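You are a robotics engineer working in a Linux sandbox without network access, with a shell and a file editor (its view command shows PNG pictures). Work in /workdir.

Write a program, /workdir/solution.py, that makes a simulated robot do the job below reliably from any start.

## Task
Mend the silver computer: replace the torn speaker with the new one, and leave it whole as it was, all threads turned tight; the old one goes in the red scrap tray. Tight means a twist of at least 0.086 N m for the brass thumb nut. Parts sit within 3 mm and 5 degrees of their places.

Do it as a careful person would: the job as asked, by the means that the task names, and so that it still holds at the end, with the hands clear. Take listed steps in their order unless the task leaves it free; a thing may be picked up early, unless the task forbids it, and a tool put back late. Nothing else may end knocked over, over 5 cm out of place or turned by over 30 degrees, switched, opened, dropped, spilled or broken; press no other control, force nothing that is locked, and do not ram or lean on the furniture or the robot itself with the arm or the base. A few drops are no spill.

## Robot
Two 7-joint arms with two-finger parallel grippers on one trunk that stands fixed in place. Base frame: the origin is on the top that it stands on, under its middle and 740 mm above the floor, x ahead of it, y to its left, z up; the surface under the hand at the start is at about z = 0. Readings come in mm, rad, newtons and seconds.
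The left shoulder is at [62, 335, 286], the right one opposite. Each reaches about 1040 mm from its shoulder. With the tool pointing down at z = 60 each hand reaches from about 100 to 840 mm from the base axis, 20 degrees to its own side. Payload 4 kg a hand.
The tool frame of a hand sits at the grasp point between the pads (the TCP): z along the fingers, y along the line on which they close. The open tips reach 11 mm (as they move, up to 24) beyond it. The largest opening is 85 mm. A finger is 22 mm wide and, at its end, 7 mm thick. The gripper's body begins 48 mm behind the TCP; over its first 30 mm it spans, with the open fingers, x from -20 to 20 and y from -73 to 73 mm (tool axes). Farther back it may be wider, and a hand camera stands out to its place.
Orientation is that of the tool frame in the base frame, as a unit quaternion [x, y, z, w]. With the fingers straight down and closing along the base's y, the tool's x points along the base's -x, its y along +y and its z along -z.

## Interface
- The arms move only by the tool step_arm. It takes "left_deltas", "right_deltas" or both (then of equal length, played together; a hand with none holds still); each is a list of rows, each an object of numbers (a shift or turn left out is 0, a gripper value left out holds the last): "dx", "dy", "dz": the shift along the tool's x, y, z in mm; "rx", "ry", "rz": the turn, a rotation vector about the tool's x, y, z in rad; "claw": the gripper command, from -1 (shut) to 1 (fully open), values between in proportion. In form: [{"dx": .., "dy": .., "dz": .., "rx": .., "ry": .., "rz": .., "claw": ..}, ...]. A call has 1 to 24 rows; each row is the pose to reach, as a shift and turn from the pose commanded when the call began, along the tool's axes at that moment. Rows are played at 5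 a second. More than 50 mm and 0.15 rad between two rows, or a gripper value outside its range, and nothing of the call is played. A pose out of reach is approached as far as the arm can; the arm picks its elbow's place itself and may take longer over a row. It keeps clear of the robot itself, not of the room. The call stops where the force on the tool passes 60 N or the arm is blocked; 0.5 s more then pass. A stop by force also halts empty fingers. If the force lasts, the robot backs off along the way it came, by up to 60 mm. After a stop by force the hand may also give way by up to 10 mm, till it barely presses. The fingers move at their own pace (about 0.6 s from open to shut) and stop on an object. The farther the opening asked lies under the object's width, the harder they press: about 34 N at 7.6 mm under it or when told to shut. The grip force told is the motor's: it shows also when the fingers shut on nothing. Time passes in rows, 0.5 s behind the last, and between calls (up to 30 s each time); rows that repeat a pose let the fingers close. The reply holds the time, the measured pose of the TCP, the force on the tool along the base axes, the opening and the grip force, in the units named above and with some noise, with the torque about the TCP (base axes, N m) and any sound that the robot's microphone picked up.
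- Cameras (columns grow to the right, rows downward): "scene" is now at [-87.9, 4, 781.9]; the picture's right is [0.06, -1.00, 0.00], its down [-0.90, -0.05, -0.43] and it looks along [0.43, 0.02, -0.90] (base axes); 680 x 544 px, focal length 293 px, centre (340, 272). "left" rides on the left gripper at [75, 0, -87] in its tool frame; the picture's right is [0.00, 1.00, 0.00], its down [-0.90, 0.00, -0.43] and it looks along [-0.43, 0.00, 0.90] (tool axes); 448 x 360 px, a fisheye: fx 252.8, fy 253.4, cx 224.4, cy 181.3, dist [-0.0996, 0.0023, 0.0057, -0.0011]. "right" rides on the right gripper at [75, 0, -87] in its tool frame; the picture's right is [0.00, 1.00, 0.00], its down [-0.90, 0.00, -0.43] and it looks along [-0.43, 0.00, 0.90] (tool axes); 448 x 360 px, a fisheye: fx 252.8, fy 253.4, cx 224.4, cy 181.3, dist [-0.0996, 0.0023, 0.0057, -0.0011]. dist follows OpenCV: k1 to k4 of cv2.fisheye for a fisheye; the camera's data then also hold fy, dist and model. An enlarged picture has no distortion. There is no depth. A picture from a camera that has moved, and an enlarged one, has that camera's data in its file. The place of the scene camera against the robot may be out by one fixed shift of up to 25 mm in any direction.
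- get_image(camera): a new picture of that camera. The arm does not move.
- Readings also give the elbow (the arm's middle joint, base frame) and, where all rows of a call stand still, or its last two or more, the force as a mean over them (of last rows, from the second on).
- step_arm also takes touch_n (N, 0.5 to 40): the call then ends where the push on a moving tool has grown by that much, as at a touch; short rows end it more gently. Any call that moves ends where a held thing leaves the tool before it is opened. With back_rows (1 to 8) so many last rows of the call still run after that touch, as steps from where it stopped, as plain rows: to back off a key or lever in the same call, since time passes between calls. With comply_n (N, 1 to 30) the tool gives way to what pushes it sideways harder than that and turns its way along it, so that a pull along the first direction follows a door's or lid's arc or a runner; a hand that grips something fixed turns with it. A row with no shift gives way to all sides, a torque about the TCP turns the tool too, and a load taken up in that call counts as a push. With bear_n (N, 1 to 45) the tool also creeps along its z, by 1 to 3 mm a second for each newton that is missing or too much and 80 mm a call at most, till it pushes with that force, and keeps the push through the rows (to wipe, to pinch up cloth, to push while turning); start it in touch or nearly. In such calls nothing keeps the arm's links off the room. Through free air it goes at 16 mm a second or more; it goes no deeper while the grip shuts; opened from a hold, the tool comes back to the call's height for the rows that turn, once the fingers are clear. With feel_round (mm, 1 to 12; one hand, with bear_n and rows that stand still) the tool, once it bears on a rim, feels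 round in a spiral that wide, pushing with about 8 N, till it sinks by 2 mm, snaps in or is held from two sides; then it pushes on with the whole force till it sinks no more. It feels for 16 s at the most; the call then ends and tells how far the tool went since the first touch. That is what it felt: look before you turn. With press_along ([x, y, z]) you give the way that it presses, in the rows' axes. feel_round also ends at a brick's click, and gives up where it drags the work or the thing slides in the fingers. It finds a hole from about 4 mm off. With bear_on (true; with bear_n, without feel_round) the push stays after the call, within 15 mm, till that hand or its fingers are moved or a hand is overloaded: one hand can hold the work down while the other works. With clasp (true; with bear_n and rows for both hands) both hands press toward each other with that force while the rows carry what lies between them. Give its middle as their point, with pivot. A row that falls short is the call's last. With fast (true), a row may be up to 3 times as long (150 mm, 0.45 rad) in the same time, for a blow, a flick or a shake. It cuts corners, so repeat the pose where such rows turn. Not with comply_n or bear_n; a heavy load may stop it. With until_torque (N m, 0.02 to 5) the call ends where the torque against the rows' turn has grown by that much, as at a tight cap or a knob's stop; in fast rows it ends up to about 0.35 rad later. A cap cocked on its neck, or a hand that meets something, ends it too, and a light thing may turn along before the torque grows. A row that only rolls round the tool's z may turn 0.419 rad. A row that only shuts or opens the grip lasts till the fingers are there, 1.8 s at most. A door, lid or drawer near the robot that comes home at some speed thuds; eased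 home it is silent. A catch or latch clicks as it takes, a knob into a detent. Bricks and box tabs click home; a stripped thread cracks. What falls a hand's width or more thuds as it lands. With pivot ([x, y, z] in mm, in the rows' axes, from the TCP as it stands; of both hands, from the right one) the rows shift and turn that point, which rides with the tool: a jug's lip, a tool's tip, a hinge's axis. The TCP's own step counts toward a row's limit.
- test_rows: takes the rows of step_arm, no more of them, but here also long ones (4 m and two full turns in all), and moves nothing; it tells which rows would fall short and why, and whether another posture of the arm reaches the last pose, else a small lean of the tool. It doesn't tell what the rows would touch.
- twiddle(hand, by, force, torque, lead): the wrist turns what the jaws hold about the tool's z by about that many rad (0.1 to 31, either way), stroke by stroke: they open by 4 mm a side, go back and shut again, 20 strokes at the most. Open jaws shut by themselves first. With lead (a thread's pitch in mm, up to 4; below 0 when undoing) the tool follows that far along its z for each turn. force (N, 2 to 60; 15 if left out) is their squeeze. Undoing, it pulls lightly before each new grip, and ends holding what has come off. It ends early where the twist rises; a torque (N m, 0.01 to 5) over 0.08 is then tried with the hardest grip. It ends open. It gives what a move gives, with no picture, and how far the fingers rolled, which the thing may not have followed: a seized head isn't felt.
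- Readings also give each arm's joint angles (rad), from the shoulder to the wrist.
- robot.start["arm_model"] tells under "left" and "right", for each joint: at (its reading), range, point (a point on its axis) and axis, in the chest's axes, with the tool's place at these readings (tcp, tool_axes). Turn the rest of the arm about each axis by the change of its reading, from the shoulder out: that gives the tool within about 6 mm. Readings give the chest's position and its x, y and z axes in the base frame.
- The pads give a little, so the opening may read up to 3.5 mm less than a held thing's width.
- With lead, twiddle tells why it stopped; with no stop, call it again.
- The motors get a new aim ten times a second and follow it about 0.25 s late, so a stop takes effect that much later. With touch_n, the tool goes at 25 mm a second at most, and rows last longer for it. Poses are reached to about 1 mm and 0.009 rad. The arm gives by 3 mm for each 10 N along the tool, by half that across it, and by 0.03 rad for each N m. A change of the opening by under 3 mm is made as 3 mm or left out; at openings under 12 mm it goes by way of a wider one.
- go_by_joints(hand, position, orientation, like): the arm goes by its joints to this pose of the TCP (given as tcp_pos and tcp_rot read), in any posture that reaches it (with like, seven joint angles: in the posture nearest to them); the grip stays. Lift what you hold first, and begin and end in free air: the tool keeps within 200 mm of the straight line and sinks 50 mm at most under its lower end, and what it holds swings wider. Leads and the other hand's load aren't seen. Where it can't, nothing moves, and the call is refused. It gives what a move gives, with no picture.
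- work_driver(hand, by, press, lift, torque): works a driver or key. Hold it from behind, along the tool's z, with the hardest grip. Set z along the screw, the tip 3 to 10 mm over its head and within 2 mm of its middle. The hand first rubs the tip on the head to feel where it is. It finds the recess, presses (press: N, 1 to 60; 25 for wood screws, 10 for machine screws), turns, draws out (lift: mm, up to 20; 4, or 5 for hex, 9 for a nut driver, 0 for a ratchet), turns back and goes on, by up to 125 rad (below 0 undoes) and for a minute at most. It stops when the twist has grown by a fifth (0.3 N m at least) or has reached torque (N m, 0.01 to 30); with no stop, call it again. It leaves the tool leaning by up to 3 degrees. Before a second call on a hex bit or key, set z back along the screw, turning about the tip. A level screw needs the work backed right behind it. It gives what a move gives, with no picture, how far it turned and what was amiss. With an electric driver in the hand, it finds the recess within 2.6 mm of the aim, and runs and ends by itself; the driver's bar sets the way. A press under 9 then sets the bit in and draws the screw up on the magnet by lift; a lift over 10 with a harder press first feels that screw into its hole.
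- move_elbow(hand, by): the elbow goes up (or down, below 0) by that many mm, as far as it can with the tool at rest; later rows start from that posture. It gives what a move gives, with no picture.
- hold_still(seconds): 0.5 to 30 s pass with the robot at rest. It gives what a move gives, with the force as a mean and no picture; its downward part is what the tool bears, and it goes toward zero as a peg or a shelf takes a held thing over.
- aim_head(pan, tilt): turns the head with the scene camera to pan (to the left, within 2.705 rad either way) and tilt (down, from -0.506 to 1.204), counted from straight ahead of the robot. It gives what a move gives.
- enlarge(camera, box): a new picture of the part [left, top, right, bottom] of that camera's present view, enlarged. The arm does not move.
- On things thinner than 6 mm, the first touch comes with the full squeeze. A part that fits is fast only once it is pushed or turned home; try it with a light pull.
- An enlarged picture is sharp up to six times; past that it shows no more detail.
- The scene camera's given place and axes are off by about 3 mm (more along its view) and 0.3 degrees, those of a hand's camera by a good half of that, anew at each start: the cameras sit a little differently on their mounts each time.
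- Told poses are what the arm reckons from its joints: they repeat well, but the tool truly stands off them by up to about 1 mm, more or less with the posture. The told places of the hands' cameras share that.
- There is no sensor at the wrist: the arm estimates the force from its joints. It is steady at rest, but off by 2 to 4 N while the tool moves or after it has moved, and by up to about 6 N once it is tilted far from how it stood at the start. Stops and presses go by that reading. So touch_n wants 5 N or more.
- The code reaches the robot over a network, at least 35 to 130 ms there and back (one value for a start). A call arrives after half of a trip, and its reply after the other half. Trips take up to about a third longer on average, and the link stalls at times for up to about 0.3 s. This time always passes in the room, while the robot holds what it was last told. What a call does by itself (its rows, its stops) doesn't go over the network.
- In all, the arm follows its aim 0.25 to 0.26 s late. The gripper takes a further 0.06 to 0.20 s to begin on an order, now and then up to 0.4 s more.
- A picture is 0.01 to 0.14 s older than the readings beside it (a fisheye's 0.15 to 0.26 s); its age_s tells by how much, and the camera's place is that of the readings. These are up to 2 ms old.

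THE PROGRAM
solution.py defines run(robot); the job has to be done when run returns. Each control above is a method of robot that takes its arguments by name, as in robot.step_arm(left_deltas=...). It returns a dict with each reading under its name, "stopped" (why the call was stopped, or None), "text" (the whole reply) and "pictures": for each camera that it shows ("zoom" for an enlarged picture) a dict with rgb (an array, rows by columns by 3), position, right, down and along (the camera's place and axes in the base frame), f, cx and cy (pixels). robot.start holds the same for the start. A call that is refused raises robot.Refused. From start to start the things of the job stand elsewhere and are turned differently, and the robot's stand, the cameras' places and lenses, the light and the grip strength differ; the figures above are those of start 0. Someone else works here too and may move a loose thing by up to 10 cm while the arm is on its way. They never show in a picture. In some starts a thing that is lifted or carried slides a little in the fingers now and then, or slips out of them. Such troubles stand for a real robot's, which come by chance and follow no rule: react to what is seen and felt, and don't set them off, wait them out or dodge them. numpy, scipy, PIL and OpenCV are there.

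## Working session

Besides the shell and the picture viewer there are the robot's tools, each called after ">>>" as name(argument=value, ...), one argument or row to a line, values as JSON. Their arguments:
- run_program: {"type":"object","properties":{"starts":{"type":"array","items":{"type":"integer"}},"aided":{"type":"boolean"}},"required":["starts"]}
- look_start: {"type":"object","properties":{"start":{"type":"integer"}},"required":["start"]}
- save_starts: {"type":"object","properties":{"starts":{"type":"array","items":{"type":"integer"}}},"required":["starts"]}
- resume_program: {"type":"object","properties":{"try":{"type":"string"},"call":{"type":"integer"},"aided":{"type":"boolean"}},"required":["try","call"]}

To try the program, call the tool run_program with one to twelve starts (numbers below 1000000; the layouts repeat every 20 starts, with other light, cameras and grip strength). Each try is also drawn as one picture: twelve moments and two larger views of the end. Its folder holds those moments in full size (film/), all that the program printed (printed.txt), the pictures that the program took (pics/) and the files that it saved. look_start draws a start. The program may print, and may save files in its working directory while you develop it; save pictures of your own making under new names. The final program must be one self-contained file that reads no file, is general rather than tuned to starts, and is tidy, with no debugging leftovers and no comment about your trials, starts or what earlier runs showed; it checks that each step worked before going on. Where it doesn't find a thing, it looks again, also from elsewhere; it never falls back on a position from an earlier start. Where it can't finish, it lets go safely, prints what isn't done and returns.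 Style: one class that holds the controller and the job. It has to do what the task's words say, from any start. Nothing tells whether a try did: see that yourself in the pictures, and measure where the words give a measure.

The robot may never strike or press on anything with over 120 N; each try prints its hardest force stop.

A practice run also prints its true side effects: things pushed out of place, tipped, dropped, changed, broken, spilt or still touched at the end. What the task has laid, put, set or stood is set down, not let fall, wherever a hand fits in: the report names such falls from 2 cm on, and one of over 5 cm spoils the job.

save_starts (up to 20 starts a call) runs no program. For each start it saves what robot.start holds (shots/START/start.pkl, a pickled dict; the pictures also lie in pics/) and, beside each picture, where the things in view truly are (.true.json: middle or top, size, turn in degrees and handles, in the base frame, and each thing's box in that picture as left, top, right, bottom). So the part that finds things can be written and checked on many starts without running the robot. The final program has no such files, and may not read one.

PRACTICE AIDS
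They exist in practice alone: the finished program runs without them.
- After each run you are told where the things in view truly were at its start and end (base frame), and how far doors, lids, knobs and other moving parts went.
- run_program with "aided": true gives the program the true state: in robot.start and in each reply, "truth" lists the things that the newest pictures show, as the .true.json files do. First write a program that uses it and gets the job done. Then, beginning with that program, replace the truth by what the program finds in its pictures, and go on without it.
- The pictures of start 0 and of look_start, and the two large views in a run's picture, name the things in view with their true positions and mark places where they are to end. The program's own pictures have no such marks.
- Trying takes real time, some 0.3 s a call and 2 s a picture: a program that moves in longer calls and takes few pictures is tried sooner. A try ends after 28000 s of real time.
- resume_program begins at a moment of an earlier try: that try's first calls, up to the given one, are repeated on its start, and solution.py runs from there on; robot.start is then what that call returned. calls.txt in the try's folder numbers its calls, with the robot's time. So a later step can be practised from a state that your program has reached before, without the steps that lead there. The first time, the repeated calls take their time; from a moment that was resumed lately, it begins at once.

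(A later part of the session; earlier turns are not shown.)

```bash
cd /workdir && cat src/d_vis.py
```

```text
# ---------------------------------------------------------------- seeing


def camera_of(picture):
    """The told pose of a picture's camera."""
    pose = np.eye(4)
    axes = np.column_stack([picture['right'], picture['down'], picture['along']])
    pose[:3, :3] = Rotation.from_matrix(axes).as_matrix()
    pose[:3, 3] = picture['position']
    return pose


def make_view(picture, camera, tool=None, opening=None):
    """A picture with its camera's pose; where the fingers are in it, it is marked as hidden."""
    pixels = cv2.GaussianBlur(picture['rgb'].astype(np.float32), (0, 0), 0.7)
    view = SimpleNamespace(picture=picture, pixels=pixels, camera=camera, tool=tool,
                           hidden=np.zeros(pixels.shape[:2], np.uint8))
    if tool is not None:
        end, half = tip(opening), opening / 2
        for side in (-1, 1):
            pad = [(11, half - 0.3, end), (11, half + 7.5, end), (11, half - 0.3, end - 38), (11, half + 12, end - 12),
                   (11, half + 16, end - 38)]
            links = [(17, half + 3, end - 42), (14, half + 18, end - 33), (14, 70, -52), (20, min(half + 3, 13), -70)]
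            for limb in (pad, links):
                hide(view, carry(tool, [(x * front, y * side, z) for x, y, z in limb for front in (-1, 1)]))
        hide(view, carry(tool, [(x, y, z) for x in (-20, 20) for y in (-40, 40) for z in (-48, -70)]))
    return view


def tint_of(colours, tint):
    return np.log(colours + 20) @ np.float32(tint[:3]) + tint[3]


def in_tint(view, tint):
    """The same view, in which only what has a tint is bright."""
    pixels = np.clip(tint_of(view.pixels, tint), 0.15, 0.55) * 400
    return SimpleNamespace(**{**vars(view), 'pixels': np.dstack([pixels] * 3)})


def hide(view, points):
    """Marks what lies behind the convex body around these points as hidden."""
    between = np.linspace(0, 1, 4)[:, None, None, None]
    sparse = points[::max(1, len(points) // 12)]
    points = np.vstack([points, (between * sparse[:, None] + (1 - between) * sparse[None]).reshape(-1, 3)])
    outline = cv2.convexHull(np.round(np.clip(project(view, points), -5000, 5000)).astype(np.int32))
    cv2.fillConvexPoly(view.hidden, outline, 1)


def project(view, points):
    """The columns and rows at which points of the base frame show."""
    local = (np.asarray(points, float) - view.camera[:3, 3]) @ view.camera[:3, :3]
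    lens, across = view.picture, np.hypot(local[..., 0], local[..., 1]) + 1e-9
    if 'dist' in lens:
        angle = np.minimum(np.arctan2(across, local[..., 2]), 1.7)
        scale = angle * np.polyval([*lens['dist'][::-1], 1], angle ** 2) / across
    else:
        scale = 1 / np.maximum(local[..., 2], 1.0)
    focal = [lens['f'], lens.get('fy', lens['f'])]
    return local[..., :2] * scale[..., None] * focal + [lens['cx'] - 0.5, lens['cy'] - 0.5]


def sample(view, points, pixels=None):
    """The colours at a two-dimensional array of points, and whether each point can be seen."""
    places = project(view, points).astype(np.float32)
    colours = cv2.remap(view.pixels if pixels is None else pixels, places, None, cv2.INTER_LINEAR,
                        borderMode=cv2.BORDER_REPLICATE)
    return colours, cv2.remap(view.hidden, places, None, cv2.INTER_NEAREST, borderValue=1) == 0


def pixel_size(view, point):
    """The width in mm that a pixel covers at a point."""
    step = project(view, point + view.camera[:3, 0]) - project(view, point)
    return 1 / np.maximum(np.linalg.norm(step, axis=-1), 1e-3)


def outline_of(view, shape, pose):
    """The points of a shape that outline it for this camera, and their normals."""
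    normals = np.column_stack([shape[:, 4:6], np.zeros(len(shape))]) @ pose[:3, :3].T
    tops, feet = carry(pose, shape[:, :3]), carry(pose, shape[:, [0, 1, 3]])
    facing = np.sum((view.camera[:3, 3] - tops) * normals, axis=1) > 0
    return np.where(facing[:, None], feet, tops), normals


def edge_directions(view, centre, z, half, step):
    """A level map of the edges around a centre: twice their normal's angle, as a complex number."""
    fine = step / 2
    line = np.arange(-2 * half, 2 * half + 1) * fine
    x, y = np.meshgrid(centre[0] + line, centre[1] + line, indexing='ij')
    blur = 0.5 * fine / pixel_size(view, np.array([centre[0], centre[1], z]))
    pixels = cv2.GaussianBlur(view.pixels, (0, 0), min(blur, 6)) if blur > 0.7 else view.pixels
    colours, seen = sample(view, np.dstack([x, y, np.full_like(x, z)]), pixels)
    colours = np.log(colours + 25)
    slope = (cv2.Sobel(colours, -1, 0, 1) + 1j * cv2.Sobel(colours, -1, 1, 0)) / 8
    square = slope ** 2 * cv2.erode(seen.astype(np.uint8), np.ones((3, 3)))[..., None]
    real, imag, power = (cv2.GaussianBlur(part.sum(axis=2), (0, 0), 1.0)[::2, ::2]
                         for part in (square.real, square.imag, np.abs(square)))
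    return (real + 1j * imag) / (power + 0.003)


def tint_at(view, tint, points):
    """How strongly a two-dimensional array of points shows a tint; unseen points count as not at all."""
    colours, seen = sample(view, points)
    return tint_of(colours, tint) * seen


def has_tint(view, thing, pose):
    """Whether a thing's spots that are in sight show its tint: a pale thing nearly all, another a third."""
    if thing.tint is None:
        return True
    tints = tint_at(view, thing.tint, carry(pose, thing.spots)[None])
    return np.sum(tints > 0.15) >= max(1, (0.8 if thing.tint is PALE else 0.3) * np.count_nonzero(tints))


def search(view, thing, around, reach, turn, step, count):
    """The poses within a reach and a turn of a given one at which a thing matches the picture best."""
    shape = thing.shape[::max(1, len(thing.shape) // 110)]
    centre = around[:3, 3]
    radii = np.hypot(shape[:, 0], shape[:, 1])
    span = int(np.ceil(reach / step))
    half, width = span + int(radii.max() / step) + 12, 2 * span + 1
    turns = int(np.ceil(np.radians(turn) * np.sqrt(np.mean(radii ** 2)) / step))
    maps, best, best_yaw = {}, np.full((width, width), -1.0), np.zeros((width, width))
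    if thing.tint is not None:
        line = np.arange(-half, half + 1) * step
        level = np.dstack(np.broadcast_arrays(line[:, None], line, thing.spots[0][2])) + centre
        tinted = np.clip(cv2.dilate(tint_at(view, thing.tint, level), np.ones((3, 3))) / 0.2, 0.3, 1)
    for yaw in np.linspace(-turn, turn, 2 * turns + 1):
        points, normals = outline_of(view, shape, around @ frame(yaw=yaw))
        cells = np.round((points[:, :2] - centre[:2]) / step).astype(int) + half - span
        phases = (unit(normals[:, :2]) @ [1, -1j]).astype(np.complex64) ** 2
        total = np.zeros((width, width), np.complex64)
        for (i, j), layer, phase in zip(cells, np.round(points[:, 2] / (2 * step)), phases):
            if layer not in maps:
                maps[layer] = edge_directions(view, centre, 2 * step * layer, half, step)
            total += phase * maps[layer][i:i + width, j:j + width]
        if thing.tint is not None:
            cells = np.round((carry(around @ frame(yaw=yaw), thing.spots) - centre)[:, :2] / step).astype(int)
            total *= np.mean([tinted[i:i + width, j:j + width] for i, j in cells + half - span], axis=0)
        better = total.real / len(shape) > best
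        best[better], best_yaw[better] = total.real[better] / len(shape), yaw
    peaks = np.argwhere(best >= cv2.dilate(best, np.ones((5, 5))))
    peaks = sorted(peaks, key=lambda cell: -best[tuple(cell)])[:count]
    return [frame(*((cell - span) * step)) @ around @ frame(yaw=best_yaw[tuple(cell)]) for cell in peaks]


def measure(view, shape, pose, reach):
    """For each sample in sight: how far across the line of sight the picture's edge lies from it."""
    points, normals = outline_of(view, shape, pose)
    tangents = np.cross(pose[:3, 2], normals)
    across = unit(np.cross(points - view.camera[:3, 3], tangents))
    across *= np.sign(np.sum(across * normals, axis=1))[:, None]
    sizes = pixel_size(view, points)
    in_sight = sample(view, points[None])[1][0]
    step = max(0.06, 0.5 * np.median(sizes[in_sight])) if in_sight.any() else 1.0
    half = max(3, int(np.ceil(reach / step)))
    offsets = np.arange(-half - 3, half + 4) * step
    lines = points[:, None] + offsets[:, None] * across[:, None]
    colours = sum(sample(view, lines + along * step * tangents[:, None])[0] for along in (-3, 0, 3)) / 3
    slope = colours[:, 4:] - colours[:, :-4]
    strength = np.linalg.norm(slope, axis=2)
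    left, middle, right = strength[:, :-2], strength[:, 1:-1], strength[:, 2:]
    contrast = middle / (colours[:, 3:-3].mean(axis=2) + 30)
    right_way = slope[:, 1:-1].sum(axis=2) * shape[:, 6:7] >= 0
    peak = (middle >= left) & (middle > right) & (contrast > 0.06) & right_way
    merit = peak * contrast / (contrast + 0.25) * np.exp(-(offsets[3:-3] / (half * step)) ** 2)
    pick = np.arange(len(shape)), merit.argmax(axis=1)
    curve = np.minimum(left[pick] - 2 * middle[pick] + right[pick], -1e-6)
    gap = offsets[3:-3][pick[1]] + step * np.clip((left[pick] - right[pick]) / (2 * curve), -0.5, 0.5)
    return SimpleNamespace(points=points, across=across, gap=gap, in_sight=in_sight,
                           found=in_sight & (merit[pick] > 0), noise=0.1 + 0.35 * sizes)


def motion_terms(edges, pose):
    """How the gaps that were found close with a shift and a turn along the axes of a pose."""
    across = edges.across[edges.found] @ pose[:3, :3]
    arms = (edges.points[edges.found] - pose[:3, 3]) @ pose[:3, :3]
    return np.hstack([across, np.cross(arms, across)])


def solve(terms, gaps, noise, drift, slack, reach):
    """The robust least-squares step; drift is how far the unknowns have left what was expected."""
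    step, prior = np.zeros(terms.shape[1]), 1 / np.asarray(slack, float) ** 2
    for width in (reach, reach / 2, reach / 4, reach / 4):
        weights = min(1, 40 / max(1, len(gaps))) / noise ** 2 / (1 + ((gaps - terms @ step) / (noise + width)) ** 2) ** 2
        step = np.linalg.solve(terms.T * weights @ terms + np.diag(prior), terms.T * weights @ gaps - prior * drift)
    return step


def joined(measured, name):
    return np.concatenate([getattr(edges, name)[edges.found] for edges in measured])


def refine(views, shape, pose, slack, reach=1.6):
    """Fits a shape to the pictures, within a slack along and about each of its own axes.

    Gives the pose, the share of the shape that is in sight, and the share of that which matches.
    """
    drift = np.zeros(6)
    for width in (reach, reach, reach / 2, 0.6, 0.5):
        measured = [measure(view, shape, pose, width) for view in views]
        terms = np.vstack([motion_terms(edges, pose) for edges in measured])
        step = solve(terms, joined(measured, 'gap'), joined(measured, 'noise'), drift, slack, width)
        pose, drift = pose @ rigid(step[:3], step[3:]), drift + step
    close = np.abs(joined(measured, 'gap') - terms @ step) < 0.1 + 1.5 * joined(measured, 'noise')
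    in_sight = [edges.in_sight.sum() for edges in measured]
    return SimpleNamespace(pose=pose, seen=max(in_sight) / len(shape), match=close.sum() / max(1, sum(in_sight)))


def look_alikes(view, shape, pose):
    """Poses at other heights and tilts, in which a shape looks about the same to this camera."""
    poses = []
    for tilt in ((0, 0, 0), (0.2, 0, 0), (-0.2, 0, 0), (0, 0.2, 0), (0, -0.2, 0)):
        fit = refine([view], shape, pose @ rigid((0, 0, 0), tilt), (5, 5, 8, 0.03, 0.03, 0.1), 4.0)
        ray = fit.pose[:3, 3] - view.camera[:3, 3]
        if fit.match > 0.45:
            poses += [frame(*(ray / ray[2] * (z - fit.pose[2, 3]))) @ fit.pose for z in range(0, 40, 5)]
    return poses
```

```bash
cd /workdir && sed -n 1,420p src/e_job.py
```

```text
# ---------------------------------------------------------------- the robot and the job

SHOULDERS = {'left': np.array([62.0, 335.0]), 'right': np.array([62.0, -335.0])}
NEAREST, FARTHEST = 245, 685
MIDDLE_TURNS = {'left': 150, 'right': -145}
EASY_TURNS = {'left': 90, 'right': 125}
RESTS = {'left': frame(400, 540, 350, 150) @ DOWN, 'right': frame(520, -250, 220, -90) @ DOWN}
WORK_AREA = frame(226, 130)
LOOKOUTS = [(80, -270), (200, -290), (30, -40), (190, -70), (130, -440), (310, -430), (0, 100)]
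TIPPING_PLACE = frame(80, -270, BOARD, -160)
HOVER = 73.0
STROKE = (-290, 30)
STROKE_RISE = PITCH * (STROKE[1] - STROKE[0]) / 360


def stretch(hand, pose):
    """The level distance of a pose from a shoulder."""
    return np.linalg.norm(pose[:2, 3] - SHOULDERS[hand])


def kept_between(hand, pose, nearest, farthest):
    """A pose, moved straight toward or away from a shoulder to within these distances of it."""
    length = stretch(hand, pose)
    return frame(*(pose[:2, 3] - SHOULDERS[hand]) * (np.clip(length, nearest, farthest) / length - 1)) @ pose


class SpeakerRepair:
    """Takes the computer apart down to its speaker, and puts it together again with the new one."""

    def __init__(self, robot):
        self.robot, self.readings, self.hand = robot, dict(robot.start), 'left'
        self.load, self.snapped = None, False
        self.told_mounts = {hand: inv(self.tool_of(hand)) @ camera_of(robot.start['pictures'][hand])
                            for hand in SHOULDERS}
        self.mounts = dict(self.told_mounts)
        self.aim = self.tool
        self.old = make_speaker('torn speaker', RED, (185, -271, TRAY_FLOOR))
        self.new = make_speaker('new speaker', GREEN, (42, -238, BOARD))
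        self.nuts = [make_nut('near thumb nut', -48, (205, -432)), make_nut('far thumb nut', 48, (250, -432))]
        self.clips = [make_guard(), make_link()]
        self.covers = [make_bracket(), *self.nuts, *self.clips]
        self.parts = [self.old, self.new, *self.covers]
        self.computer = make_thing('computer', upright=make_stance(CASE, 180, None))
        self.tray = make_thing('scrap tray', least=0.8, upright=make_stance(TRAY, 90, None))
        self.computer.pose, self.bench = WORK_AREA, SimpleNamespace(name='bench', pose=WORK_AREA, lost=False)
        self.mark(self.new, False)

    # ------------------------------------------------------------ the arms

    def call(self, control, **arguments):
        reply = getattr(self.robot, control)(**arguments)
        self.readings.update(reply)
        for sound in re.findall(r'\b(snap|pop)\b', reply['text']):
            self.snapped = sound == 'snap'
        return reply

    def tool_of(self, hand):
        return rigid(self.readings[hand + '_tcp_pos'], Rotation.from_quat(self.readings[hand + '_tcp_rot']).as_rotvec())

    @property
    def tool(self):
        return self.tool_of(self.hand)

    @property
    def opening(self):
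        return self.readings[self.hand + '_opening']

    @property
    def joints(self):
        return np.array(self.readings[self.hand + '_joint angles'])

    @property
    def wrist(self):
        """The tool's turn about the vertical, counted on past half a turn as the last joint has it."""
        rough = MIDDLE_TURNS[self.hand] + np.degrees(self.joints[6]) * (1 if self.hand == 'right' else -1)
        return rough + wrap(yaw_of(self.aim) - rough)

    def play(self, rows, end, **options):
        """Plays rows that lead to a pose, and gives why they were stopped, if they were.

        Rows count from the commanded pose, which is not told. The aim follows it by reckoning. That
        drifts with the length of the way, so the aim is drawn by as much toward the measured pose.
        """
        stopped = self.call('step_arm', **{self.hand + '_deltas': rows}, **options)['stopped'] or ''
        share = min(1.0, np.linalg.norm(end[:3, 3] - self.aim[:3, 3]) / 100)
        off = inv(end) @ self.tool
        astray = np.linalg.norm(off[:3, 3]) > 4 or np.linalg.norm(turn_of(off)) > 0.04
        if 'measured' in stopped or (astray and 'touch_n' not in options):
            self.aim = self.tool
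        elif stopped:
            self.aim = at_height(end, self.tool[2, 3])
        else:
            self.aim = end @ rigid(share * off[:3, 3], share / 3 * turn_of(off))
        if self.load and ('left the tool' in stopped or self.opening < self.load.hold.width / 2):
            part = self.load
            self.let_go()
            part.fallen, part.tried = True, False
            raise RuntimeError(f'the {part.name} slipped out of the fingers')
        return stopped

    def follow(self, poses, opening=None, **options):
        claw = {} if opening is None else {'claw': opening / 42.5 - 1}
        for first in range(0, len(poses), 22):
            piece = poses[first:first + 22]
            rows = [dict(zip(('dx', 'dy', 'dz', 'rx', 'ry', 'rz'), map(float, [*step[:3, 3], *turn_of(step)])), **claw)
                    for step in inv(self.aim) @ piece]
            stopped = self.play(rows, piece[-1], **options)
            if stopped:
                return stopped
        return ''

    def grip(self, opening):
        self.play([{'claw': opening / 42.5 - 1}], self.aim)

    def roll(self, wrist, **options):
        angle = float(np.radians(self.wrist - wrist))
        count = int(abs(angle) / 0.418) + 1
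        rows = [{'rz': angle * (i + 1) / count} for i in range(count)]
        return self.play(rows, self.aim @ rigid((0, 0, 0), (0, 0, angle)), **options)

    def plumb(self, goal, pace=5, **options):
        """Goes up or down to a pose, on the vertical through it."""
        heights = np.linspace(self.aim[2, 3], goal[2, 3], int(abs(goal[2, 3] - self.aim[2, 3]) / pace) + 2)
        return self.follow([at_height(goal, z) for z in heights[1:]], **options)

    def lower(self, goal, force=6, beyond=3.0):
        """Goes down to a pose by touch, and gives how far above it the tool came to rest."""
        if self.aim[2, 3] < goal[2, 3] + 15 or not self.plumb(raised(goal, 12), touch_n=force + 2):
            self.plumb(raised(goal, -beyond), 1.5, touch_n=force)
        return self.tool[2, 3] - goal[2, 3]

    def rise(self):
        if self.aim[2, 3] < HOVER - 3 and self.plumb(at_height(self.aim, HOVER), touch_n=15):
            raise RuntimeError('the hand is caught')

    def travel(self, goal, opening=None):
        """Goes to a pose in free air, over everything on the bench and not too near the shoulder."""
        self.rise()
        if self.hand == 'right' and self.aim[1, 3] > self.bench.pose[1, 3] - 140 > goal[1, 3]:
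            self.tuck_elbow()
        start, middle = self.aim, MIDDLE_TURNS[self.hand]
        turn = wrap(yaw_of(goal) - yaw_of(start))
        if abs(turn) > 20:
            turn = middle + wrap(yaw_of(goal) - middle) - self.wrist
        shift, lean = goal[:3, 3] - start[:3, 3], turn_of(inv(frame(yaw=turn) @ start) @ goal)
        count = int(max(np.linalg.norm(shift) / 30, (np.radians(abs(turn)) + np.linalg.norm(lean)) / 0.13)) + 1
        nearest = min(NEAREST, stretch(self.hand, start), stretch(self.hand, goal))
        poses = []
        for share in np.linspace(0, 1, count + 1)[1:]:
            pose = frame(yaw=turn * share) @ start @ rigid((0, 0, 0), lean * share)
            pose[:3, 3] = start[:3, 3] + shift * share
            poses.append(kept_between(self.hand, pose, nearest, np.inf))
        if self.follow(poses + [goal] * 2, opening):
            raise RuntimeError(f'the {self.hand} hand was stopped on its way')
        if np.linalg.norm(self.tool[:3, 3] - goal[:3, 3]) > 6:
            raise RuntimeError(f'the {self.hand} hand did not get where it was to go')

    def lift_elbow(self):
        self.call('move_elbow', hand=self.hand, by=300)
        self.aim = self.tool

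    def tuck_elbow(self):
        """Brings the right elbow inward, away from the wall at that side.

        The elbow swings outward as the tool turns to the left. Lifted there, it swings in on the way back.
        """
        shoulder, wrist = SHOULDERS['right'], self.wrist
        ahead, elbow = unit(self.aim[:2, 3] - shoulder), self.readings['right_elbow'][:2] - shoulder
        outward = ahead[1] * elbow[0] - ahead[0] * elbow[1]
        if outward - 1.5 * (wrist + 90) > -70:
            self.roll(STROKE[1])
            self.lift_elbow()
            self.roll(min(wrist, -90))

    def rest(self):
        self.travel(at_height(self.aim, max(130, self.aim[2, 3])))
        self.travel(RESTS[self.hand])

    def use(self, hand):
        """Takes the hand at work out of the way, and turns the other arm's shoulder forward if it leans back."""
        if hand != self.hand:
            self.rest()
            self.lift_elbow()
            self.hand, self.aim = hand, self.tool_of(hand)
        if self.joints[1] < 0 and self.aim[2, 3] > 200:
            self.rest()
            like = wrap(self.joints * [1, -1, 1, 1, 1, 1, 1] + [np.pi, 0, np.pi, 0, 0, 0, 0], 2 * np.pi)
            self.call('go_by_joints', hand=hand, position=self.readings[hand + '_tcp_pos'],
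                      orientation=self.readings[hand + '_tcp_rot'], like=like.tolist())
            self.lift_elbow()

    # ------------------------------------------------------------ finding things

    def look(self):
        """A picture of the hand's camera; what the hand holds is measured in it, and then hidden."""
        picture = self.call('get_image', camera=self.hand)['pictures'][self.hand]
        tool = camera_of(picture) @ inv(self.told_mounts[self.hand])
        tool[:3, 3] = self.tool[:3, 3]
        view = make_view(picture, tool @ self.mounts[self.hand], tool, self.opening)
        if self.load:
            self.measure_load(view)
            hide(view, carry(tool @ self.load.held, corners_of(self.load.shape)))
        return view

    def measure_load(self, view):
        """Finds how the held part sits: between the pads it can slide, and pitch about their line."""
        part = self.load
        axes = np.abs(part.held[:3, :3].T)
        slack = np.concatenate([axes @ [2.0, 0.5, 0.3], axes @ [0.008, 0.03, 0.012]])
        fit = refine([view], part.shape, view.tool @ part.held, slack, 2.0)
        if fit.match < 0.65:
            slides = [rigid((x, 0, z), (0, pitch, 0)) for x in (-6, -3, 0, 3, 6) for z in (0, 3, 6)
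                      for pitch in (-0.16, -0.08, 0, 0.08, 0.16)]
            fits = [refine([view], part.shape, view.tool @ slide @ part.held, slack, 2.0) for slide in slides]
            best = max(fits, key=lambda other: other.match * other.seen)
            fit = best if best.match > fit.match + 0.15 else fit
        part.lost = fit.match < 0.45
        if not part.lost:
            part.held = inv(view.tool) @ fit.pose
        return fit

    def mark(self, part, seated):
        """Notes whether a part is in the computer, whose edges change with it."""
        part.seated, shape = seated, CASE
        for other in self.parts:
            if other.seated:
                size = np.abs(other.shape[:, :2]).max(axis=0) + 2
                under = np.all(np.abs(shape[:, :2] - other.seat[:2, 3]) < size, axis=1) & (other in self.covers)
                shape = np.vstack([shape[~under], shifted(other.shape, other.seat[:3, 3])])
        self.computer.shape = shape

    def best_fit(self, thing, views, poses, slack, reach):
        """The best of the fits that begin at these poses and pass for the thing, if any does.

        A fit counts for less the farther it lies from the thing's last place, and the more it leans.
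        """
        twins = [self.computer.pose @ nut.seat if nut.seated else nut.pose
                 for nut in self.nuts if thing in self.nuts and nut is not thing]
        fits = [refine(views, thing.shape, pose, slack, reach) for pose in poses]
        for fit in fits:
            fit.credit = fit.match - (0 if thing.pose is None else 0.001 * apart(fit.pose, thing.pose))
            fit.merit = fit.credit * np.sqrt(fit.seen) - 0.2 * tilt_of(fit.pose) / size_of(thing.shape)
        fits = [fit for fit in fits if fit.seen > 0.3 and fit.credit > thing.least
                and any(has_tint(view, thing, fit.pose) for view in views)
                and all(apart(fit.pose, twin) > 8 for twin in twins)]
        return max(fits, key=lambda fit: fit.merit, default=None)

    def spot(self, thing, view, slack=None):
        """Looks for a thing about where it is believed to be, and notes its pose."""
        view, slack = in_tint(view, RED) if thing is self.tray else view, slack or thing.slack
        fit = self.best_fit(thing, [view], [thing.pose], slack, 2.0)
        if fit is None or fit.match < 0.75:
            poses = [pose for lift in ((0,) if slack is LYING else (0, -2.5, 2.5))
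                     for pose in search(view, thing, raised(thing.pose, lift), 14, min(thing.spin, 6), 1.5, 5)]
            fit = self.best_fit(thing, [view], [thing.pose] + poses, slack, 2.5)
        thing.lost = fit is None
        if thing.lost:
            raise RuntimeError(f'the {thing.name} is not where it was')
        thing.pose = fit.pose
        return fit

    def floors_under(self, pose):
        """The heights at which a part may lie flat at a place."""
        if self.tray.pose is not None and np.all(np.abs((inv(self.tray.pose) @ pose)[:2, 3]) < [54, 114]):
            return [TRAY_FLOOR]
        return [0, BOARD]

    def scan(self, thing, views):
        """The best fit of a thing anywhere under the hand, if there is one.

        A part may lie on anything and lean, which shows in two pictures from places a little apart.
        """
        x, y = np.mean([view.tool[:2, 3] + view.camera[:2, 3] for view in views], axis=0) / 2
        yaw = 0.0 if thing.pose is None or thing.spin == 0 else yaw_of(thing.pose)
        step = np.clip(size_of(thing.shape) / 35, 1.2, 3.0)
        heights = (4, 20) if thing in self.parts else (BOARD if thing is self.tray else 0,) * 2
        found = [(view, pose) for view, z in zip(views, heights)
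                 for pose in search(view, thing, frame(x, y, z, yaw), 170, thing.spin, step, 6)]
        if thing in self.parts:
            poses = [other for view, pose in found for other in look_alikes(view, thing.shape, pose)]
            fit = self.best_fit(thing, views, poses, FALLEN, 2.5)
        else:
            fit = self.best_fit(thing, views, [pose for _, pose in found], SHOWN, 1.5 * step + 1)
        if fit is None or fit.seen < 0.6:
            return None
        floors = self.floors_under(fit.pose) if thing in self.parts else heights[:1]
        poses = [levelled(fit.pose, z) for z in floors if abs(z - fit.pose[2, 3]) < 4]
        flat = self.best_fit(thing, views, poses, LYING, 2.5)
        fit.slack = LEFT if thing in self.parts else LYING
        if flat and flat.merit > fit.merit - 0.1:
            fit.pose, fit.slack = flat.pose, LYING
        return fit

    def sight(self, thing, views):
        """Notes where a thing lies, and on which of its sides, if it is under the hand."""
        views = [in_tint(view, RED) if thing is self.tray else view for view in views]
        known, fits = thing.stance, {}
        for stance in ('upturned' if known == 'upturned' else 'upright', 'toppled'):
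            if stance in thing.stances:
                set_stance(thing, stance)
                fits[stance] = self.scan(thing, views)
        merits = {stance: fit.merit - 0.1 * (stance == 'toppled') for stance, fit in fits.items() if fit}
        set_stance(thing, max(merits, key=merits.get, default=known))
        if merits:
            fit = fits[thing.stance]
            if thing.pose is not None and apart(thing.pose, fit.pose) > 20:
                thing.misses = 0
            thing.pose, thing.slack, thing.lost = fit.pose, fit.slack, False
            return fit

    def seek(self, *things):
        """Looks from one place after another, the nearest first, till none of these things is lost."""
        places, last = [self.bench.pose @ frame(x, y) for x, y in LOOKOUTS], things[0].pose
        if last is not None:
            above = frame(last[0, 3], max(last[1, 3] - 20, min(place[1, 3] for place in places)))
            places = sorted(places + [above], key=lambda place: apart(place, last))
        for place in places:
            if any(thing.lost for thing in things):
                if self.load is None:
                    self.use('right')
                views = []
                for aside in (-35, 35):
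                    goal = frame(place[0, 3] + aside, place[1, 3] - aside, 170, -90) @ DOWN
                    self.travel(kept_between(self.hand, goal, NEAREST, FARTHEST), None if self.load else 85)
                    views.append(self.look())
                for thing in things:
                    if thing.lost:
                        self.sight(thing, views)
        missing = [thing.name for thing in things if thing.lost]
        if missing:
            raise RuntimeError(f'the {" and the ".join(missing)} could not be found')

    def hover(self, thing, place, opening=None):
        """Brings the tool, or what it holds, over a place on a thing, and gives the tool's pose for that place."""
        def goal():
            return thing.pose @ place @ (inv(self.load.held) if self.load else np.eye(4))

        self.seek(thing)
        self.travel(at_height(goal(), max(HOVER, goal()[2, 3] + 18)), opening)
        view = self.look()
        if thing is not self.bench:
            self.spot(thing, view)
        if apart(self.aim, goal()) > 2 or np.linalg.norm(turn_of(inv(self.aim) @ goal())) > 0.03:
            self.travel(at_height(goal(), self.aim[2, 3]))
        return goal()

    def overlook(self, x, y, yaw):
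        """Gives the pose at which the computer shows from a place above it."""
        self.travel(at_height(self.computer.pose @ frame(x, y, 0, yaw) @ DOWN, 85), 85)
        return self.spot(self.computer, self.look(), SHOWN).pose

    def align_camera(self, thing, true):
        """Corrects where the camera sits on the hand, by how far it has just misplaced a thing."""
        error = (thing.pose[:3, 3] - true[:3, 3]) @ self.tool[:3, :3]
        if np.linalg.norm(error) > 9:
            raise RuntimeError(f'two looks at the {thing.name} do not agree')
        self.mounts[self.hand], thing.pose = rigid(-error) @ self.mounts[self.hand], true

    def survey(self):
        """Finds the computer, and from two opposite views of it how the camera really sits; a third checks that."""
        self.mounts[self.hand], self.computer.lost = self.told_mounts[self.hand], True
        self.seek(self.computer)
        first, second = self.overlook(20, 0, 0), self.overlook(-20, 0, -180)
        true = frame(*(first[:2, 3] + second[:2, 3]) / 2, 0, yaw_of(second))
        self.computer.pose = at_height(second, (first[2, 3] + second[2, 3]) / 2)
        self.align_camera(self.computer, true)
        if np.linalg.norm((self.overlook(0, -20, -90) - true)[:3, 3]) > 3.5:
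            raise RuntimeError('the looks at the computer do not agree')
        self.computer.pose = self.bench.pose = true

    # ------------------------------------------------------------ handling parts

    def choose_hold(self, part):
        """Gives a hold for a loose part, after each miss another, and brings the hand for it into use."""
        choices = []
        for hold in part.holds:
            goal = part.pose @ hold.pose
            hand = 'left' if stretch('right', goal) < NEAREST and stretch('left', goal) < FARTHEST else 'right'
            awkward = abs(wrap(yaw_of(goal) - MIDDLE_TURNS[hand])) > EASY_TURNS[hand]
            if hold is not part.holds[0] or (hand == 'right' and not awkward):
                choices.append((hand, SimpleNamespace(**{**vars(hold), 'pose': hold.pose @ frame(yaw=180 * awkward)})))
        hand, hold = choices[part.misses % len(choices)]
        self.use(hand)
        if hand == 'left':
            known = part.pose
            self.travel(at_height(known @ hold.pose, HOVER), hold.opening)
            self.spot(part, self.look(), SHOWN)
            self.align_camera(part, known)
        return hold

    def fetch(self, part):
        """Takes a part from wherever it is, and lifts it clear."""
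        if self.load is part:
            return
        if part.seated:
            part.hold = part.holds[0]
            goal = self.hover(self.computer, part.seat @ part.hold.pose, part.hold.opening)
            part.pose = self.computer.pose @ part.seat
        else:
            self.seek(part)
            part.hold = self.choose_hold(part)
            goal = self.hover(part, part.hold.pose, part.hold.opening)
        part.lost, part.misses = True, part.misses + 1
        if self.lower(goal, beyond=0) > 2.5:
            raise RuntimeError(f'the fingers met something on the way to the {part.name}')
        part.held = inv(part.hold.pose)
        if part in self.nuts and apart(goal, self.computer.pose @ part.seat) < 3:
            self.unscrew(part)
        else:
            self.pull_off(part, goal)
        self.load = part
        self.mark(part, False)
        part.lost, part.misses = False, 0

    def close_on(self, part):
        self.grip(0)
        if abs(self.opening - part.hold.width) > 4:
            self.grip(part.hold.opening)
            raise RuntimeError(f'the fingers did not close on the {part.name}')
```

```bash
cd /workdir && sed -n 421,1000p src/e_job.py
```

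```text
    def pulls_free(self, force):
        """Pulls a short way at what is in the fingers; if that holds fast, the tool goes back."""
        start = self.aim
        if not self.plumb(raised(start, 8.5), 1.5, touch_n=force) and self.tool[2, 3] > start[2, 3] + 6:
            return True
        self.plumb(at_height(self.aim, start[2, 3]))
        return False

    def pull_off(self, part, goal):
        """Grips a part and draws it up; one that would take the computer along is gripped anew."""
        for _ in range(5):
            self.close_on(part)
            part.held = rigid((inv(self.tool) @ goal)[:3, 3] * [1, 0, 1]) @ inv(part.hold.pose)
            if self.pulls_free(25):
                return
            self.grip(part.hold.opening)
        raise RuntimeError(f'the {part.name} does not come away')

    def let_go(self):
        """Opens the fingers; the part counts as lost till it is seen again."""
        part, self.load = self.load, None
        part.pose, part.lost = self.tool @ part.held, True
        self.grip(part.hold.opening)

    def set_down(self, part, thing, places):
        """Stands the held part on the first of these places on a thing that is within reach and free."""
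        for place in places:
            if stretch(self.hand, thing.pose @ place) < FARTHEST and self.lower(self.hover(thing, place), beyond=6) < 5:
                self.let_go()
                part.pose, part.slack = levelled(part.pose, (thing.pose @ place)[2, 3]), LYING
                self.rise()
                self.spot(part, self.look())
                return
        raise RuntimeError(f'there is no free place for the {part.name}')

    def park(self, part):
        """Lays a part aside; the new speaker is turned so that the right hand can take it as it has to."""
        turn = frame(yaw=125 - yaw_of(part.hold.pose) if part is self.new else 0)
        places = [frame(x, y) @ part.park @ turn for x, y in ((0, 0), (0, -25))]
        self.set_down(part, self.bench, places + [frame(68, -175, BOARD) @ turn])

    def holds_well(self, part):
        """Whether the right hand has a part as it needs it for the seat."""
        off = part.held @ part.holds[0].pose
        return (self.hand == 'right' and not part.lost and np.all(np.abs(off[:3, 3]) < [6, 3, 3.5])
                and np.linalg.norm(turn_of(off)) < 0.09)

    def tip_over(self, part):
        """Leans the hand far over on the free board, and lets the held part sink onto its next side."""
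        place = self.bench.pose @ TIPPING_PLACE
        goal = place @ frame(yaw=-90) @ DOWN @ pitched(60) @ frame(11, 0, -tip(part.hold.width))
        self.travel(at_height(goal, HOVER))
        if self.lower(goal) > 4:
            raise RuntimeError(f'there is no room to turn the {part.name} over')
        self.plumb(raised(self.aim, 1))
        self.let_go()
        set_stance(part, 'toppled' if part.stance == 'upturned' else 'upright')
        part.pose, part.fallen = place, True
        self.rise()

    def present(self, part):
        """Brings a part over its seat, and gives the tool's goal.

        Where needed it is first turned the right way up, or laid aside to be taken anew.
        """
        for _ in range(8):
            self.fetch(part)
            if self.holds_well(part) and part.stance != 'upright':
                self.tip_over(part)
                continue
            if self.holds_well(part):
                goal = self.hover(self.computer, part.seat)
                if self.holds_well(part):
                    return goal
            self.park(part)
        raise RuntimeError(f'the {part.name} cannot be taken as it has to')

    def unscrew(self, nut):
        """Turns a nut off its stud, stroke by stroke, and ends holding it."""
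        free = (self.computer.pose @ nut.seat @ nut.holds[0].pose)[2, 3] + THREAD
        height = self.aim[2, 3]
        for _ in range(14):
            self.roll(STROKE[0])
            self.close_on(nut)
            self.roll(STROKE[1])
            height += STROKE_RISE
            if height > free - 0.3 and self.pulls_free(6):
                return
            self.grip(nut.hold.opening)
            self.plumb(at_height(self.aim, min(height, free)))
        raise RuntimeError(f'the {nut.name} does not come off')

    def start_thread(self, nut):
        """Turns the held nut about its own axis till its thread has caught."""
        axis = levelled(self.aim @ nut.held, 0)

        def turn_to(wrist):
            turns = np.linspace(0, wrist - self.wrist, int(abs(wrist - self.wrist) / 7.5) + 2)[1:]
            self.follow([axis @ frame(yaw=turn) @ inv(axis) @ self.aim for turn in turns])

        for _ in range(3):
            self.plumb(raised(self.aim, -1))
            turn_to(STROKE[0])
            if not self.pulls_free(6):
                return
            turn_to(STROKE[1])
            self.lower(raised(self.aim, -7), 8)
        raise RuntimeError(f'the thread of the {nut.name} does not catch')

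    def run_down(self, nut):
        """Spins a nut that has caught down its stud."""
        stud = self.computer.pose @ nut.seat @ nut.hold.pose
        for stroke in range(1, 6):
            self.plumb(frame(*stud[:2, 3], stud[2, 3] + THREAD - stroke * STROKE_RISE, yaw_of(self.aim)) @ DOWN)
            self.roll(STROKE[1])
            self.close_on(nut)
            stopped = self.roll(STROKE[0], until_torque=0.2)
            self.grip(nut.hold.opening)
            if stopped:
                return

    def press_home(self, clip):
        """Presses a part that lies in its seat into its catches, with the shut fingertips."""
        top = self.computer.pose @ clip.seat @ frame(z=clip.shape[:, 2].max() + tip(0), yaw=-90) @ DOWN
        self.travel(at_height(top, HOVER), 0)
        self.lower(top)
        for force in (22, 32):
            if not self.snapped:
                self.plumb(raised(self.aim, -18), 1, touch_n=force)
        self.rise()
        self.grip(clip.hold.opening)

    def check_seat(self, part, above):
        """Looks whether a part lies in its seat, or no more than so far above it."""
        view = self.look()
        self.spot(part, view, LEFT)
        self.spot(self.computer, view)
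        off = inv(self.computer.pose @ part.seat) @ part.pose
        if np.any(np.abs(off[:3, 3]) > [1.8, 1.8, above]) or np.linalg.norm(turn_of(off)) > 0.05:
            raise RuntimeError(f'the {part.name} does not sit in its seat')

    # ------------------------------------------------------------ the steps

    def take_off(self, part):
        self.fetch(part)
        self.park(part)

    def in_tray(self, part):
        inside = np.abs(carry(inv(self.tray.pose) @ part.pose, part.shape[:, :3])[:, :2]) < [53, 113]
        return inside.all() and part.pose[2, 3] < TRAY_FLOOR + 4

    def scrap(self, part):
        if not part.seated and self.load is None:
            self.seek(part, self.tray)
            if self.in_tray(part):
                return
        self.fetch(part)
        turn = 180 * (abs(wrap(yaw_of(self.tray.pose @ part.hold.pose) - MIDDLE_TURNS[self.hand])) > 90)
        self.set_down(part, self.tray, [frame(yaw=turn) @ frame(-0.4 * part.hold.pose[0, 3], 0, TRAY_FLOOR - BOARD)])
        if not self.in_tray(part):
            raise RuntimeError(f'the {part.name} is not inside the tray')

    def fit(self, part):
        """Puts a part into its seat. A small one that has not gone in since it fell may be upside down."""
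        if part.seated:
            return
        if part.fallen and part.tried and 'upturned' in part.stances:
            set_stance(part, 'upturned')
        part.tried = False
        goal = self.present(part)
        part.tried, self.snapped = True, False
        for count, (x, y) in enumerate(((0, 0), (0, 0.9), (0, -0.9), (0.9, 0), (-0.9, 0))):
            if self.lower(frame(x, y) @ goal, 8) < part.proud + 0.6 * count:
                break
            self.plumb(raised(self.aim, 4), 4)
        else:
            self.park(part)
            raise RuntimeError(f'the {part.name} does not go into its seat')
        if part in self.nuts:
            self.start_thread(part)
            self.let_go()
            part.pose, part.lost = self.computer.pose @ part.seat, False
            self.mark(part, True)
            self.run_down(part)
            return
        self.let_go()
        self.rise()
        self.check_seat(part, part.proud + 0.7)
        if part in self.clips:
            self.press_home(part)
            self.check_seat(part, 2.5)
            if not self.snapped:
                raise RuntimeError(f'the {part.name} did not snap in')
        self.mark(part, True)

    def tighten(self, nut):
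        """Turns a nut tight; a second try must find that it does not go on turning."""
        if self.aim[2, 3] > HOVER - 3:
            self.lower(raised(self.hover(self.computer, nut.seat @ nut.hold.pose, nut.hold.opening), 1), beyond=0)
        for attempt in range(6):
            reply = self.call('twiddle', hand=self.hand, by=14, lead=PITCH, force=18, torque=TIGHT)
            self.aim = self.tool
            if attempt and 'twist' in reply['text'] and abs(reply['fingers rolled']) < 0.6:
                self.rise()
                return
        self.rise()
        raise RuntimeError(f'the {nut.name} does not get tight')

    def attempt(self, step, *arguments):
        """Tries a step till it has worked, a dozen times at the most."""
        for _ in range(12):
            try:
                step(*arguments)
                return True
            except (RuntimeError, self.robot.Refused) as trouble:
                print(f'Trouble: {trouble}.')
                for part in arguments:
                    part.lost |= part in self.parts and not part.seated and part is not self.load
        return False

    def clear_hands(self):
        """Sets down on the spot what is still held, and takes the hand away."""
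        if self.load is not None:
            self.lower(at_height(self.aim, 20))
            self.let_go()
        self.rest()

    def run(self):
        steps = [('find the computer', self.survey), ('find the tray and the new speaker', self.seek, self.tray, self.new)]
        steps += [(f'take off the {part.name}', self.take_off, part) for part in self.covers[::-1]]
        steps += [('lay the torn speaker in the scrap tray', self.scrap, self.old)]
        for part in (self.new, *self.covers):
            steps += [(f'fit the {part.name}', self.fit, part)]
            if part in self.nuts:
                steps += [(f'tighten the {part.name}', self.tighten, part)]
        while steps and self.attempt(*steps[0][1:]):
            steps.pop(0)
        if self.load is not None:
            self.attempt(self.take_off, self.load)
        self.attempt(self.clear_hands)
        print('Not done: ' + '; '.join(step[0] for step in steps) + '.' if steps else 'The speaker is replaced.')


def run(robot):
    SpeakerRepair(robot).run()
```

```bash
cd /workdir && cat dev/tk.py dev/t9.py dev/dbg.py dev/e14.py dev/build.sh dev/exp.sh dev/lg.sh dev/lf.sh; ls runs
```

```text
import sys,pickle,glob,json,time
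from PIL import Image
def source(*names): return ''.join(open(f'/workdir/src/{n}.py').read() for n in names)
exec(source('a_head','b_geo','c_things','d_vis','e_job'))
NOM=np.eye(4); NOM[:3,:3]=Rotation.from_matrix(np.array([[0,1,0],[-.9023,0,-.4312],[-.4312,0,.9023]]).T).as_matrix(); NOM[:3,3]=[75,0,-87.3]
def loadv(f,mount=None,hand='right'):
    p=pickle.load(open('/workdir/runs/'+f+'.pkl','rb')); tool=camera_of(p)@inv(NOM)
    if mount is None: mount=rigid((-1.6,1.55,0))@NOM
    v=make_view(p,tool@mount,tool,p['readings'][hand+'_opening']); v.name=f; return v
def draw(v,items,k=2,mask=True):
    im=cv2.resize(v.picture['rgb'],None,fx=k,fy=k,interpolation=cv2.INTER_CUBIC); im=(255*(im/255.)**0.7).astype(np.uint8)
    if mask:
        c,_=cv2.findContours(cv2.resize(v.hidden,None,fx=k,fy=k,interpolation=0),cv2.RETR_LIST,cv2.CHAIN_APPROX_SIMPLE); cv2.drawContours(im,c,-1,(255,0,255),1)
    for shape,pose in items:
        e=measure(v,shape,pose,0.6); uv=(project(v,e.points)+.5)*k
        for i,(u,w) in enumerate(uv):
            if e.in_sight[i]: cv2.circle(im,(int(u),int(w)),1,(0,255,255) if e.found[i] and abs(e.gap[i])<0.1+1.5*e.noise[i] else (255,40,0),-1)
    cv2.putText(im,getattr(v,'name',''),(4,12),0,0.45,(255,255,0),1)
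    return im
def tile(ims, cols, out='/workdir/pics/m1.png'):
    w=max(i.shape[1] for i in ims); h=max(i.shape[0] for i in ims)
    W=np.zeros((h*((len(ims)+cols-1)//cols),w*cols,3),np.uint8)
    for k,i in enumerate(ims): W[(k//cols)*h:(k//cols)*h+i.shape[0],(k%cols)*w:(k%cols)*w+i.shape[1]]=i
    Image.fromarray(W).save(out)
def fmt(p): return f'({p[0,3]:.2f},{p[1,3]:.2f},{p[2,3]:.2f} yaw {yaw_of(p):.2f} tilt {tilt_of(p):.2f})'
def lv(run,n):
    p=pickle.load(open(f'/workdir/runs/{run}/v{n:03d}.pkl','rb')); v=make_view(p['picture'],p['camera'],p['tool'],p['opening']); v.truth=p['truth']; v.name=f'{run} v{n}'; return v
def fits(run):
    out=[]; f=open(f'/workdir/runs/{run}/fits.pkl','rb')
    while True:
        try: out.append(pickle.load(f))
        except EOFError: return out
class R0: start=pickle.load(open('/workdir/shots/6/start.pkl','rb'))
def job(): return SpeakerRepair(R0)
exec(open('/workdir/dev/tk.py').read())
# replay the recorded two-view sightings with the present code
J=job(); T={t.name:t for t in [J.computer,J.tray,*J.parts]}
for run in sys.argv[1:]:
    for f in fits(run):
        if f['kind']!='sight': continue
        th=T[f['name']]
        for q in J.parts: J.mark(q,q.name in f['seated'])
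        for n,p in f['poses'].items(): T[n].pose=p
        th.pose=f['before']; th.lost=True
        t=time.time(); r=J.sight(th,[lv(run,f['n']-1),lv(run,f['n'])])
        print(run,f['n'],f['name'],'old',f['fit'] and (fmt(f['fit']['pose']),round(f['fit']['match'],2)),'new',r and (fmt(th.pose),round(r.match,2),th.slack is LYING),round(time.time()-t,1))


# ======== development only
import pickle, time, traceback, random
def fmt(p): return 'None' if p is None else f'({p[0,3]:.1f},{p[1,3]:.1f},{p[2,3]:.1f} y{yaw_of(p):.1f} t{tilt_of(p):.1f})'
NAMES={'torn speaker':'torn speaker','new speaker':'new speaker','bracket':'speaker bracket','near thumb nut':'brass thumb nut','far thumb nut':'brass thumb nut','guard':'green speaker guard','link':'white speaker link','computer':'silver computer','scrap tray':'red scrap tray'}
DROP=0
class Debug(SpeakerRepair):
    def __init__(s, robot):
        s.f=open('log.txt','w'); s.n=0; s.t0=time.time(); s.views=[]; s.truth=[]; s.drops={}; s.rng=random.Random(int(sum(robot.start['pictures']['right']['rgb'][100:110].ravel().tolist())))
        super().__init__(robot)
    def log(s,*a): print(f"{s.n:4d} {s.readings['time_s']:6.1f}",*a,file=s.f,flush=True)
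    def call(s,control,**kw):
        s.n+=1
        if s.n>2500 or time.time()-s.t0>LIMIT: raise SystemError('budget used up')
        r=super().call(control,**kw)
        if control=='get_image': s.truth=r.get('truth') or []
        e=[l[:230] for l in r['text'].split('\n') if not l.startswith(('left_','right_','left joints','right joints','chest','head','time','truth'))]
        if control!='get_image':
            o={k:(len(v) if k.endswith('deltas') else v) for k,v in kw.items()}
            s.log('   ',control[:5],' '.join(f'{k[:7]}={v}' for k,v in o.items()),fmt(s.tool),'F',s.readings[s.hand+'_contact_force'],'o',s.opening,s.arm(),'|'.join(e).replace('the force on the tool changed by as much as was asked; the commanded pose','TOUCH'))
        return r
    def arm(s):
        S=np.append(SHOULDERS[s.hand],286); W=carry(s.tool,[0,0,-310]); E=np.array(s.readings[s.hand+'_elbow'])
        a=unit(W-S); up=unit(np.array([0,0,1])-a*a[2]); e=E-S
        return f"sw{np.degrees(np.arctan2(e@np.cross(a,up),e@up)):.0f} ey{E[1]:.0f} J"+','.join(f'{np.degrees(j):.0f}' for j in s.readings[s.hand+'_joint angles'])
    def true(s,thing,pose):
        c=[t for t in s.truth if t['name']==NAMES.get(thing.name) and 'centre' in t]
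        if not c or pose is None: return ''
        t=min(c,key=lambda t:np.hypot(*(np.array(t['centre'][:2])-pose[:2,3])))
        q=frame(*t['centre'][:2],t['foot_top_z'][0],t['yaw']+90)
        if thing is s.computer: q=q@frame(-58,-59,-8)
        h=t['size'][2]/2*(thing is not s.computer)
        d=carry(pose,[0,0,h])-q[:3,3]; d[2]=pose[2,3]-q[2,3] if t['tilt']<2 else carry(pose,[0,0,h])[2]-t['centre'][2]
        return f"TRUE {fmt(q)} tilt {t['tilt']} ERR {d[0]:.1f} {d[1]:.1f} {d[2]:.1f} {wrap(yaw_of(pose)-yaw_of(q),2*thing.spin or 1e-3):.1f}"
    def look(s):
        s.vn=len(s.views); s.views.append(None); view=super().look()
        pickle.dump(dict(picture=view.picture,camera=view.camera,tool=view.tool,opening=s.opening,truth=s.truth),open(f'v{s.vn:03d}.pkl','wb'))
        return view
    def keep(s,kind,thing,before,fit,**more):
        with open('fits.pkl','ab') as f: pickle.dump(dict(n=s.vn,kind=kind,name=thing.name,stance=thing.stance,before=before,fit=fit and vars(fit),seated=[p.name for p in s.parts if p.seated],load=s.load and (s.load.name,s.load.held),poses={t.name:t.pose for t in [s.computer,s.tray,*s.parts]},**more),f)
        p=fit.pose if fit else before
        s.log(f'v{s.vn} {kind} {thing.name}'+(' '+thing.stance.upper())*(thing.stance!='upright'), (f'{fmt(fit.pose)} seen {fit.seen:.2f} match {fit.match:.2f}' if fit else 'NOT FOUND'), s.true(thing,p))
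    def spot(s,thing,view,*a):
        b=thing.pose; fit=None
        try: fit=super().spot(thing,view,*a); return fit
        finally: s.keep('spot',thing,b,fit)
    def sight(s,thing,views):
        b=thing.pose; t=time.process_time(); fit=super().sight(thing,views); s.keep('sight',thing,b,fit); s.log(f'      cpu {time.process_time()-t:.1f}'); return fit
    def measure_load(s,view):
        b=view.tool@s.load.held; fit=super().measure_load(view); s.keep('load',s.load,b,fit)
        d=s.load.held@s.load.hold.pose; s.log('      in hand',np.round(d[:3,3],1),np.round(np.degrees(turn_of(d)),1)); return fit
    def lower(s,goal,*a,**k):
        g=super().lower(goal,*a,**k); s.log(f'  lower gap {g:.1f} off {np.round(s.tool[:2,3]-goal[:2,3],1)}'); return g
    def choose_hold(s,part):
        h=super().choose_hold(part); s.log('  hold',s.hand,fmt(h.pose),h.width,'misses',part.misses); return h
    def follow(s,poses,opening=None,**o):
        if DROP and s.load and not o and opening is None and len(poses)>3 and apart(poses[0],poses[-1])>60 and s.drops.get(s.load.name,0)<DROP and s.rng.random()<0.6:
            s.drops[s.load.name]=s.drops.get(s.load.name,0)+1
            k=s.rng.randrange(0,min(len(poses)-3,18)); piece=poses[:k+2]
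            rows=[dict(zip(('dx','dy','dz','rx','ry','rz'),map(float,[*q[:3,3],*turn_of(q)]))) for q in inv(s.aim)@np.array(piece)]
            for r in rows[k:]: r['claw']=(s.load.hold.width+8)/42.5-1
            s.log('DROP',s.load.name,fmt(poses[k]))
            part=s.load; s.load=None; s.play(rows,piece[-1]); s.load=part; s.let_go(); part.fallen,part.tried=True,False
            raise RuntimeError(f'the {part.name} was dropped on purpose')
        return super().follow(poses,opening,**o)
    def attempt(s,step,*a):
        s.log('=====',step.__name__,*[x.name for x in a],f'real {time.time()-s.t0:.0f}')
        if STOP and (step.__name__,*[x.name for x in a])==STOP: raise SystemExit
        def wrapped(*b):
            try: step(*b)
            except Exception as e: s.log('!!!!!',repr(e)[:200]); raise
        return super().attempt(wrapped,*a)
def run(robot):
    d=Debug(robot)
    try:
        if STOP=='exp': exp(d)
        else: d.run()
    except SystemExit: pass
    print('calls',d.n,'real',round(time.time()-d.t0))

def exp(d):
    link,guard,nut=d.clips[1],d.clips[0],d.nuts[1]
    d.attempt(d.survey); d.attempt(d.seek,d.tray,d.new)
    for p in (link,guard,nut): d.attempt(d.take_off,p)
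    def turn(part):
        for _ in range(8):
            d.fetch(part)
            if part.stance=='upright': return d.park(part)
            if d.holds_well(part): d.tip_over(part)
            else: d.park(part)
    for p in (nut,link):
        set_stance(p,'upturned'); d.attempt(turn,p)
    d.attempt(d.fit,nut); d.attempt(d.fit,link); d.attempt(d.clear_hands)
#!/bin/bash
# build.sh [dev [limit [stop]]]
cd /workdir
cat src/a_head.py src/b_geo.py src/c_things.py src/d_vis.py src/e_job.py > solution.py
if [ "$1" = dev ]; then cat dev/dbg.py >> solution.py; echo "LIMIT=${2:-3000}; STOP=${3:-None}" >> solution.py; fi
python3 -m pyflakes solution.py 2>/dev/null; python3 -c "import ast;ast.parse(open('solution.py').read())"; wc -l solution.py
#!/bin/bash
cd /workdir; dev/build.sh dev ${2:-900} "'exp'" >/dev/null; cat dev/$1.py >> solution.py; python3 -m pyflakes solution.py 2>/dev/null; python3 -c "import ast;ast.parse(open('solution.py').read())"
#!/bin/bash
# lg.sh run from to : log without the moves
awk -v a=${2:-0} -v b=${3:-9999} '$1>=a && $1<=b' /workdir/runs/$1/log.txt | grep -v "^ *[0-9]* *[0-9.]*     [sm]" | sed 's/TRUE ([^)]*)//; s/ *\([0-9]*\) *[0-9.]* /\1 /' | cut -c1-${4:-140}
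#!/bin/bash
# lf.sh run from to : the full log
awk -v a=${2:-0} -v b=${3:-9999} '$1>=a && $1<=b' /workdir/runs/$1/log.txt | sed 's/ *\([0-9]*\) *[0-9.]* */\1 /; s/step_ right_d=/R/; s/step_ left_de=/L/; s/stopped in row \([0-9]*\) ([a-z]* hand)/S\1/; s/ J[-0-9,]*//' | cut -c1-${4:-170}
002_start0
003_start0
004_start0
005_start0
006_start0
007_start0
008_start0
009_start0
010_start1
010_start18
010_start2
010_start3
010_start4
010_start5
011_start0
012_start0
013_start0
014_start18
015_start0
016_start0
016_start1
016_start2
016_start3
017_start2
018_start0
018_start1
018_start15
018_start18
018_start4
018_start7
019_start0
019_start1
019_start18
019_start4
019_start5
019_start6
019_start8
019_start9
020_start18
021_start1
021_start18
021_start4
021_start5
021_start6
021_start8
022_start21
022_start22
022_start23
022_start24
022_start25
022_start27
022_start30
022_start32
022_start35
022_start37
023_start44
023_start46
023_start52
023_start58
```

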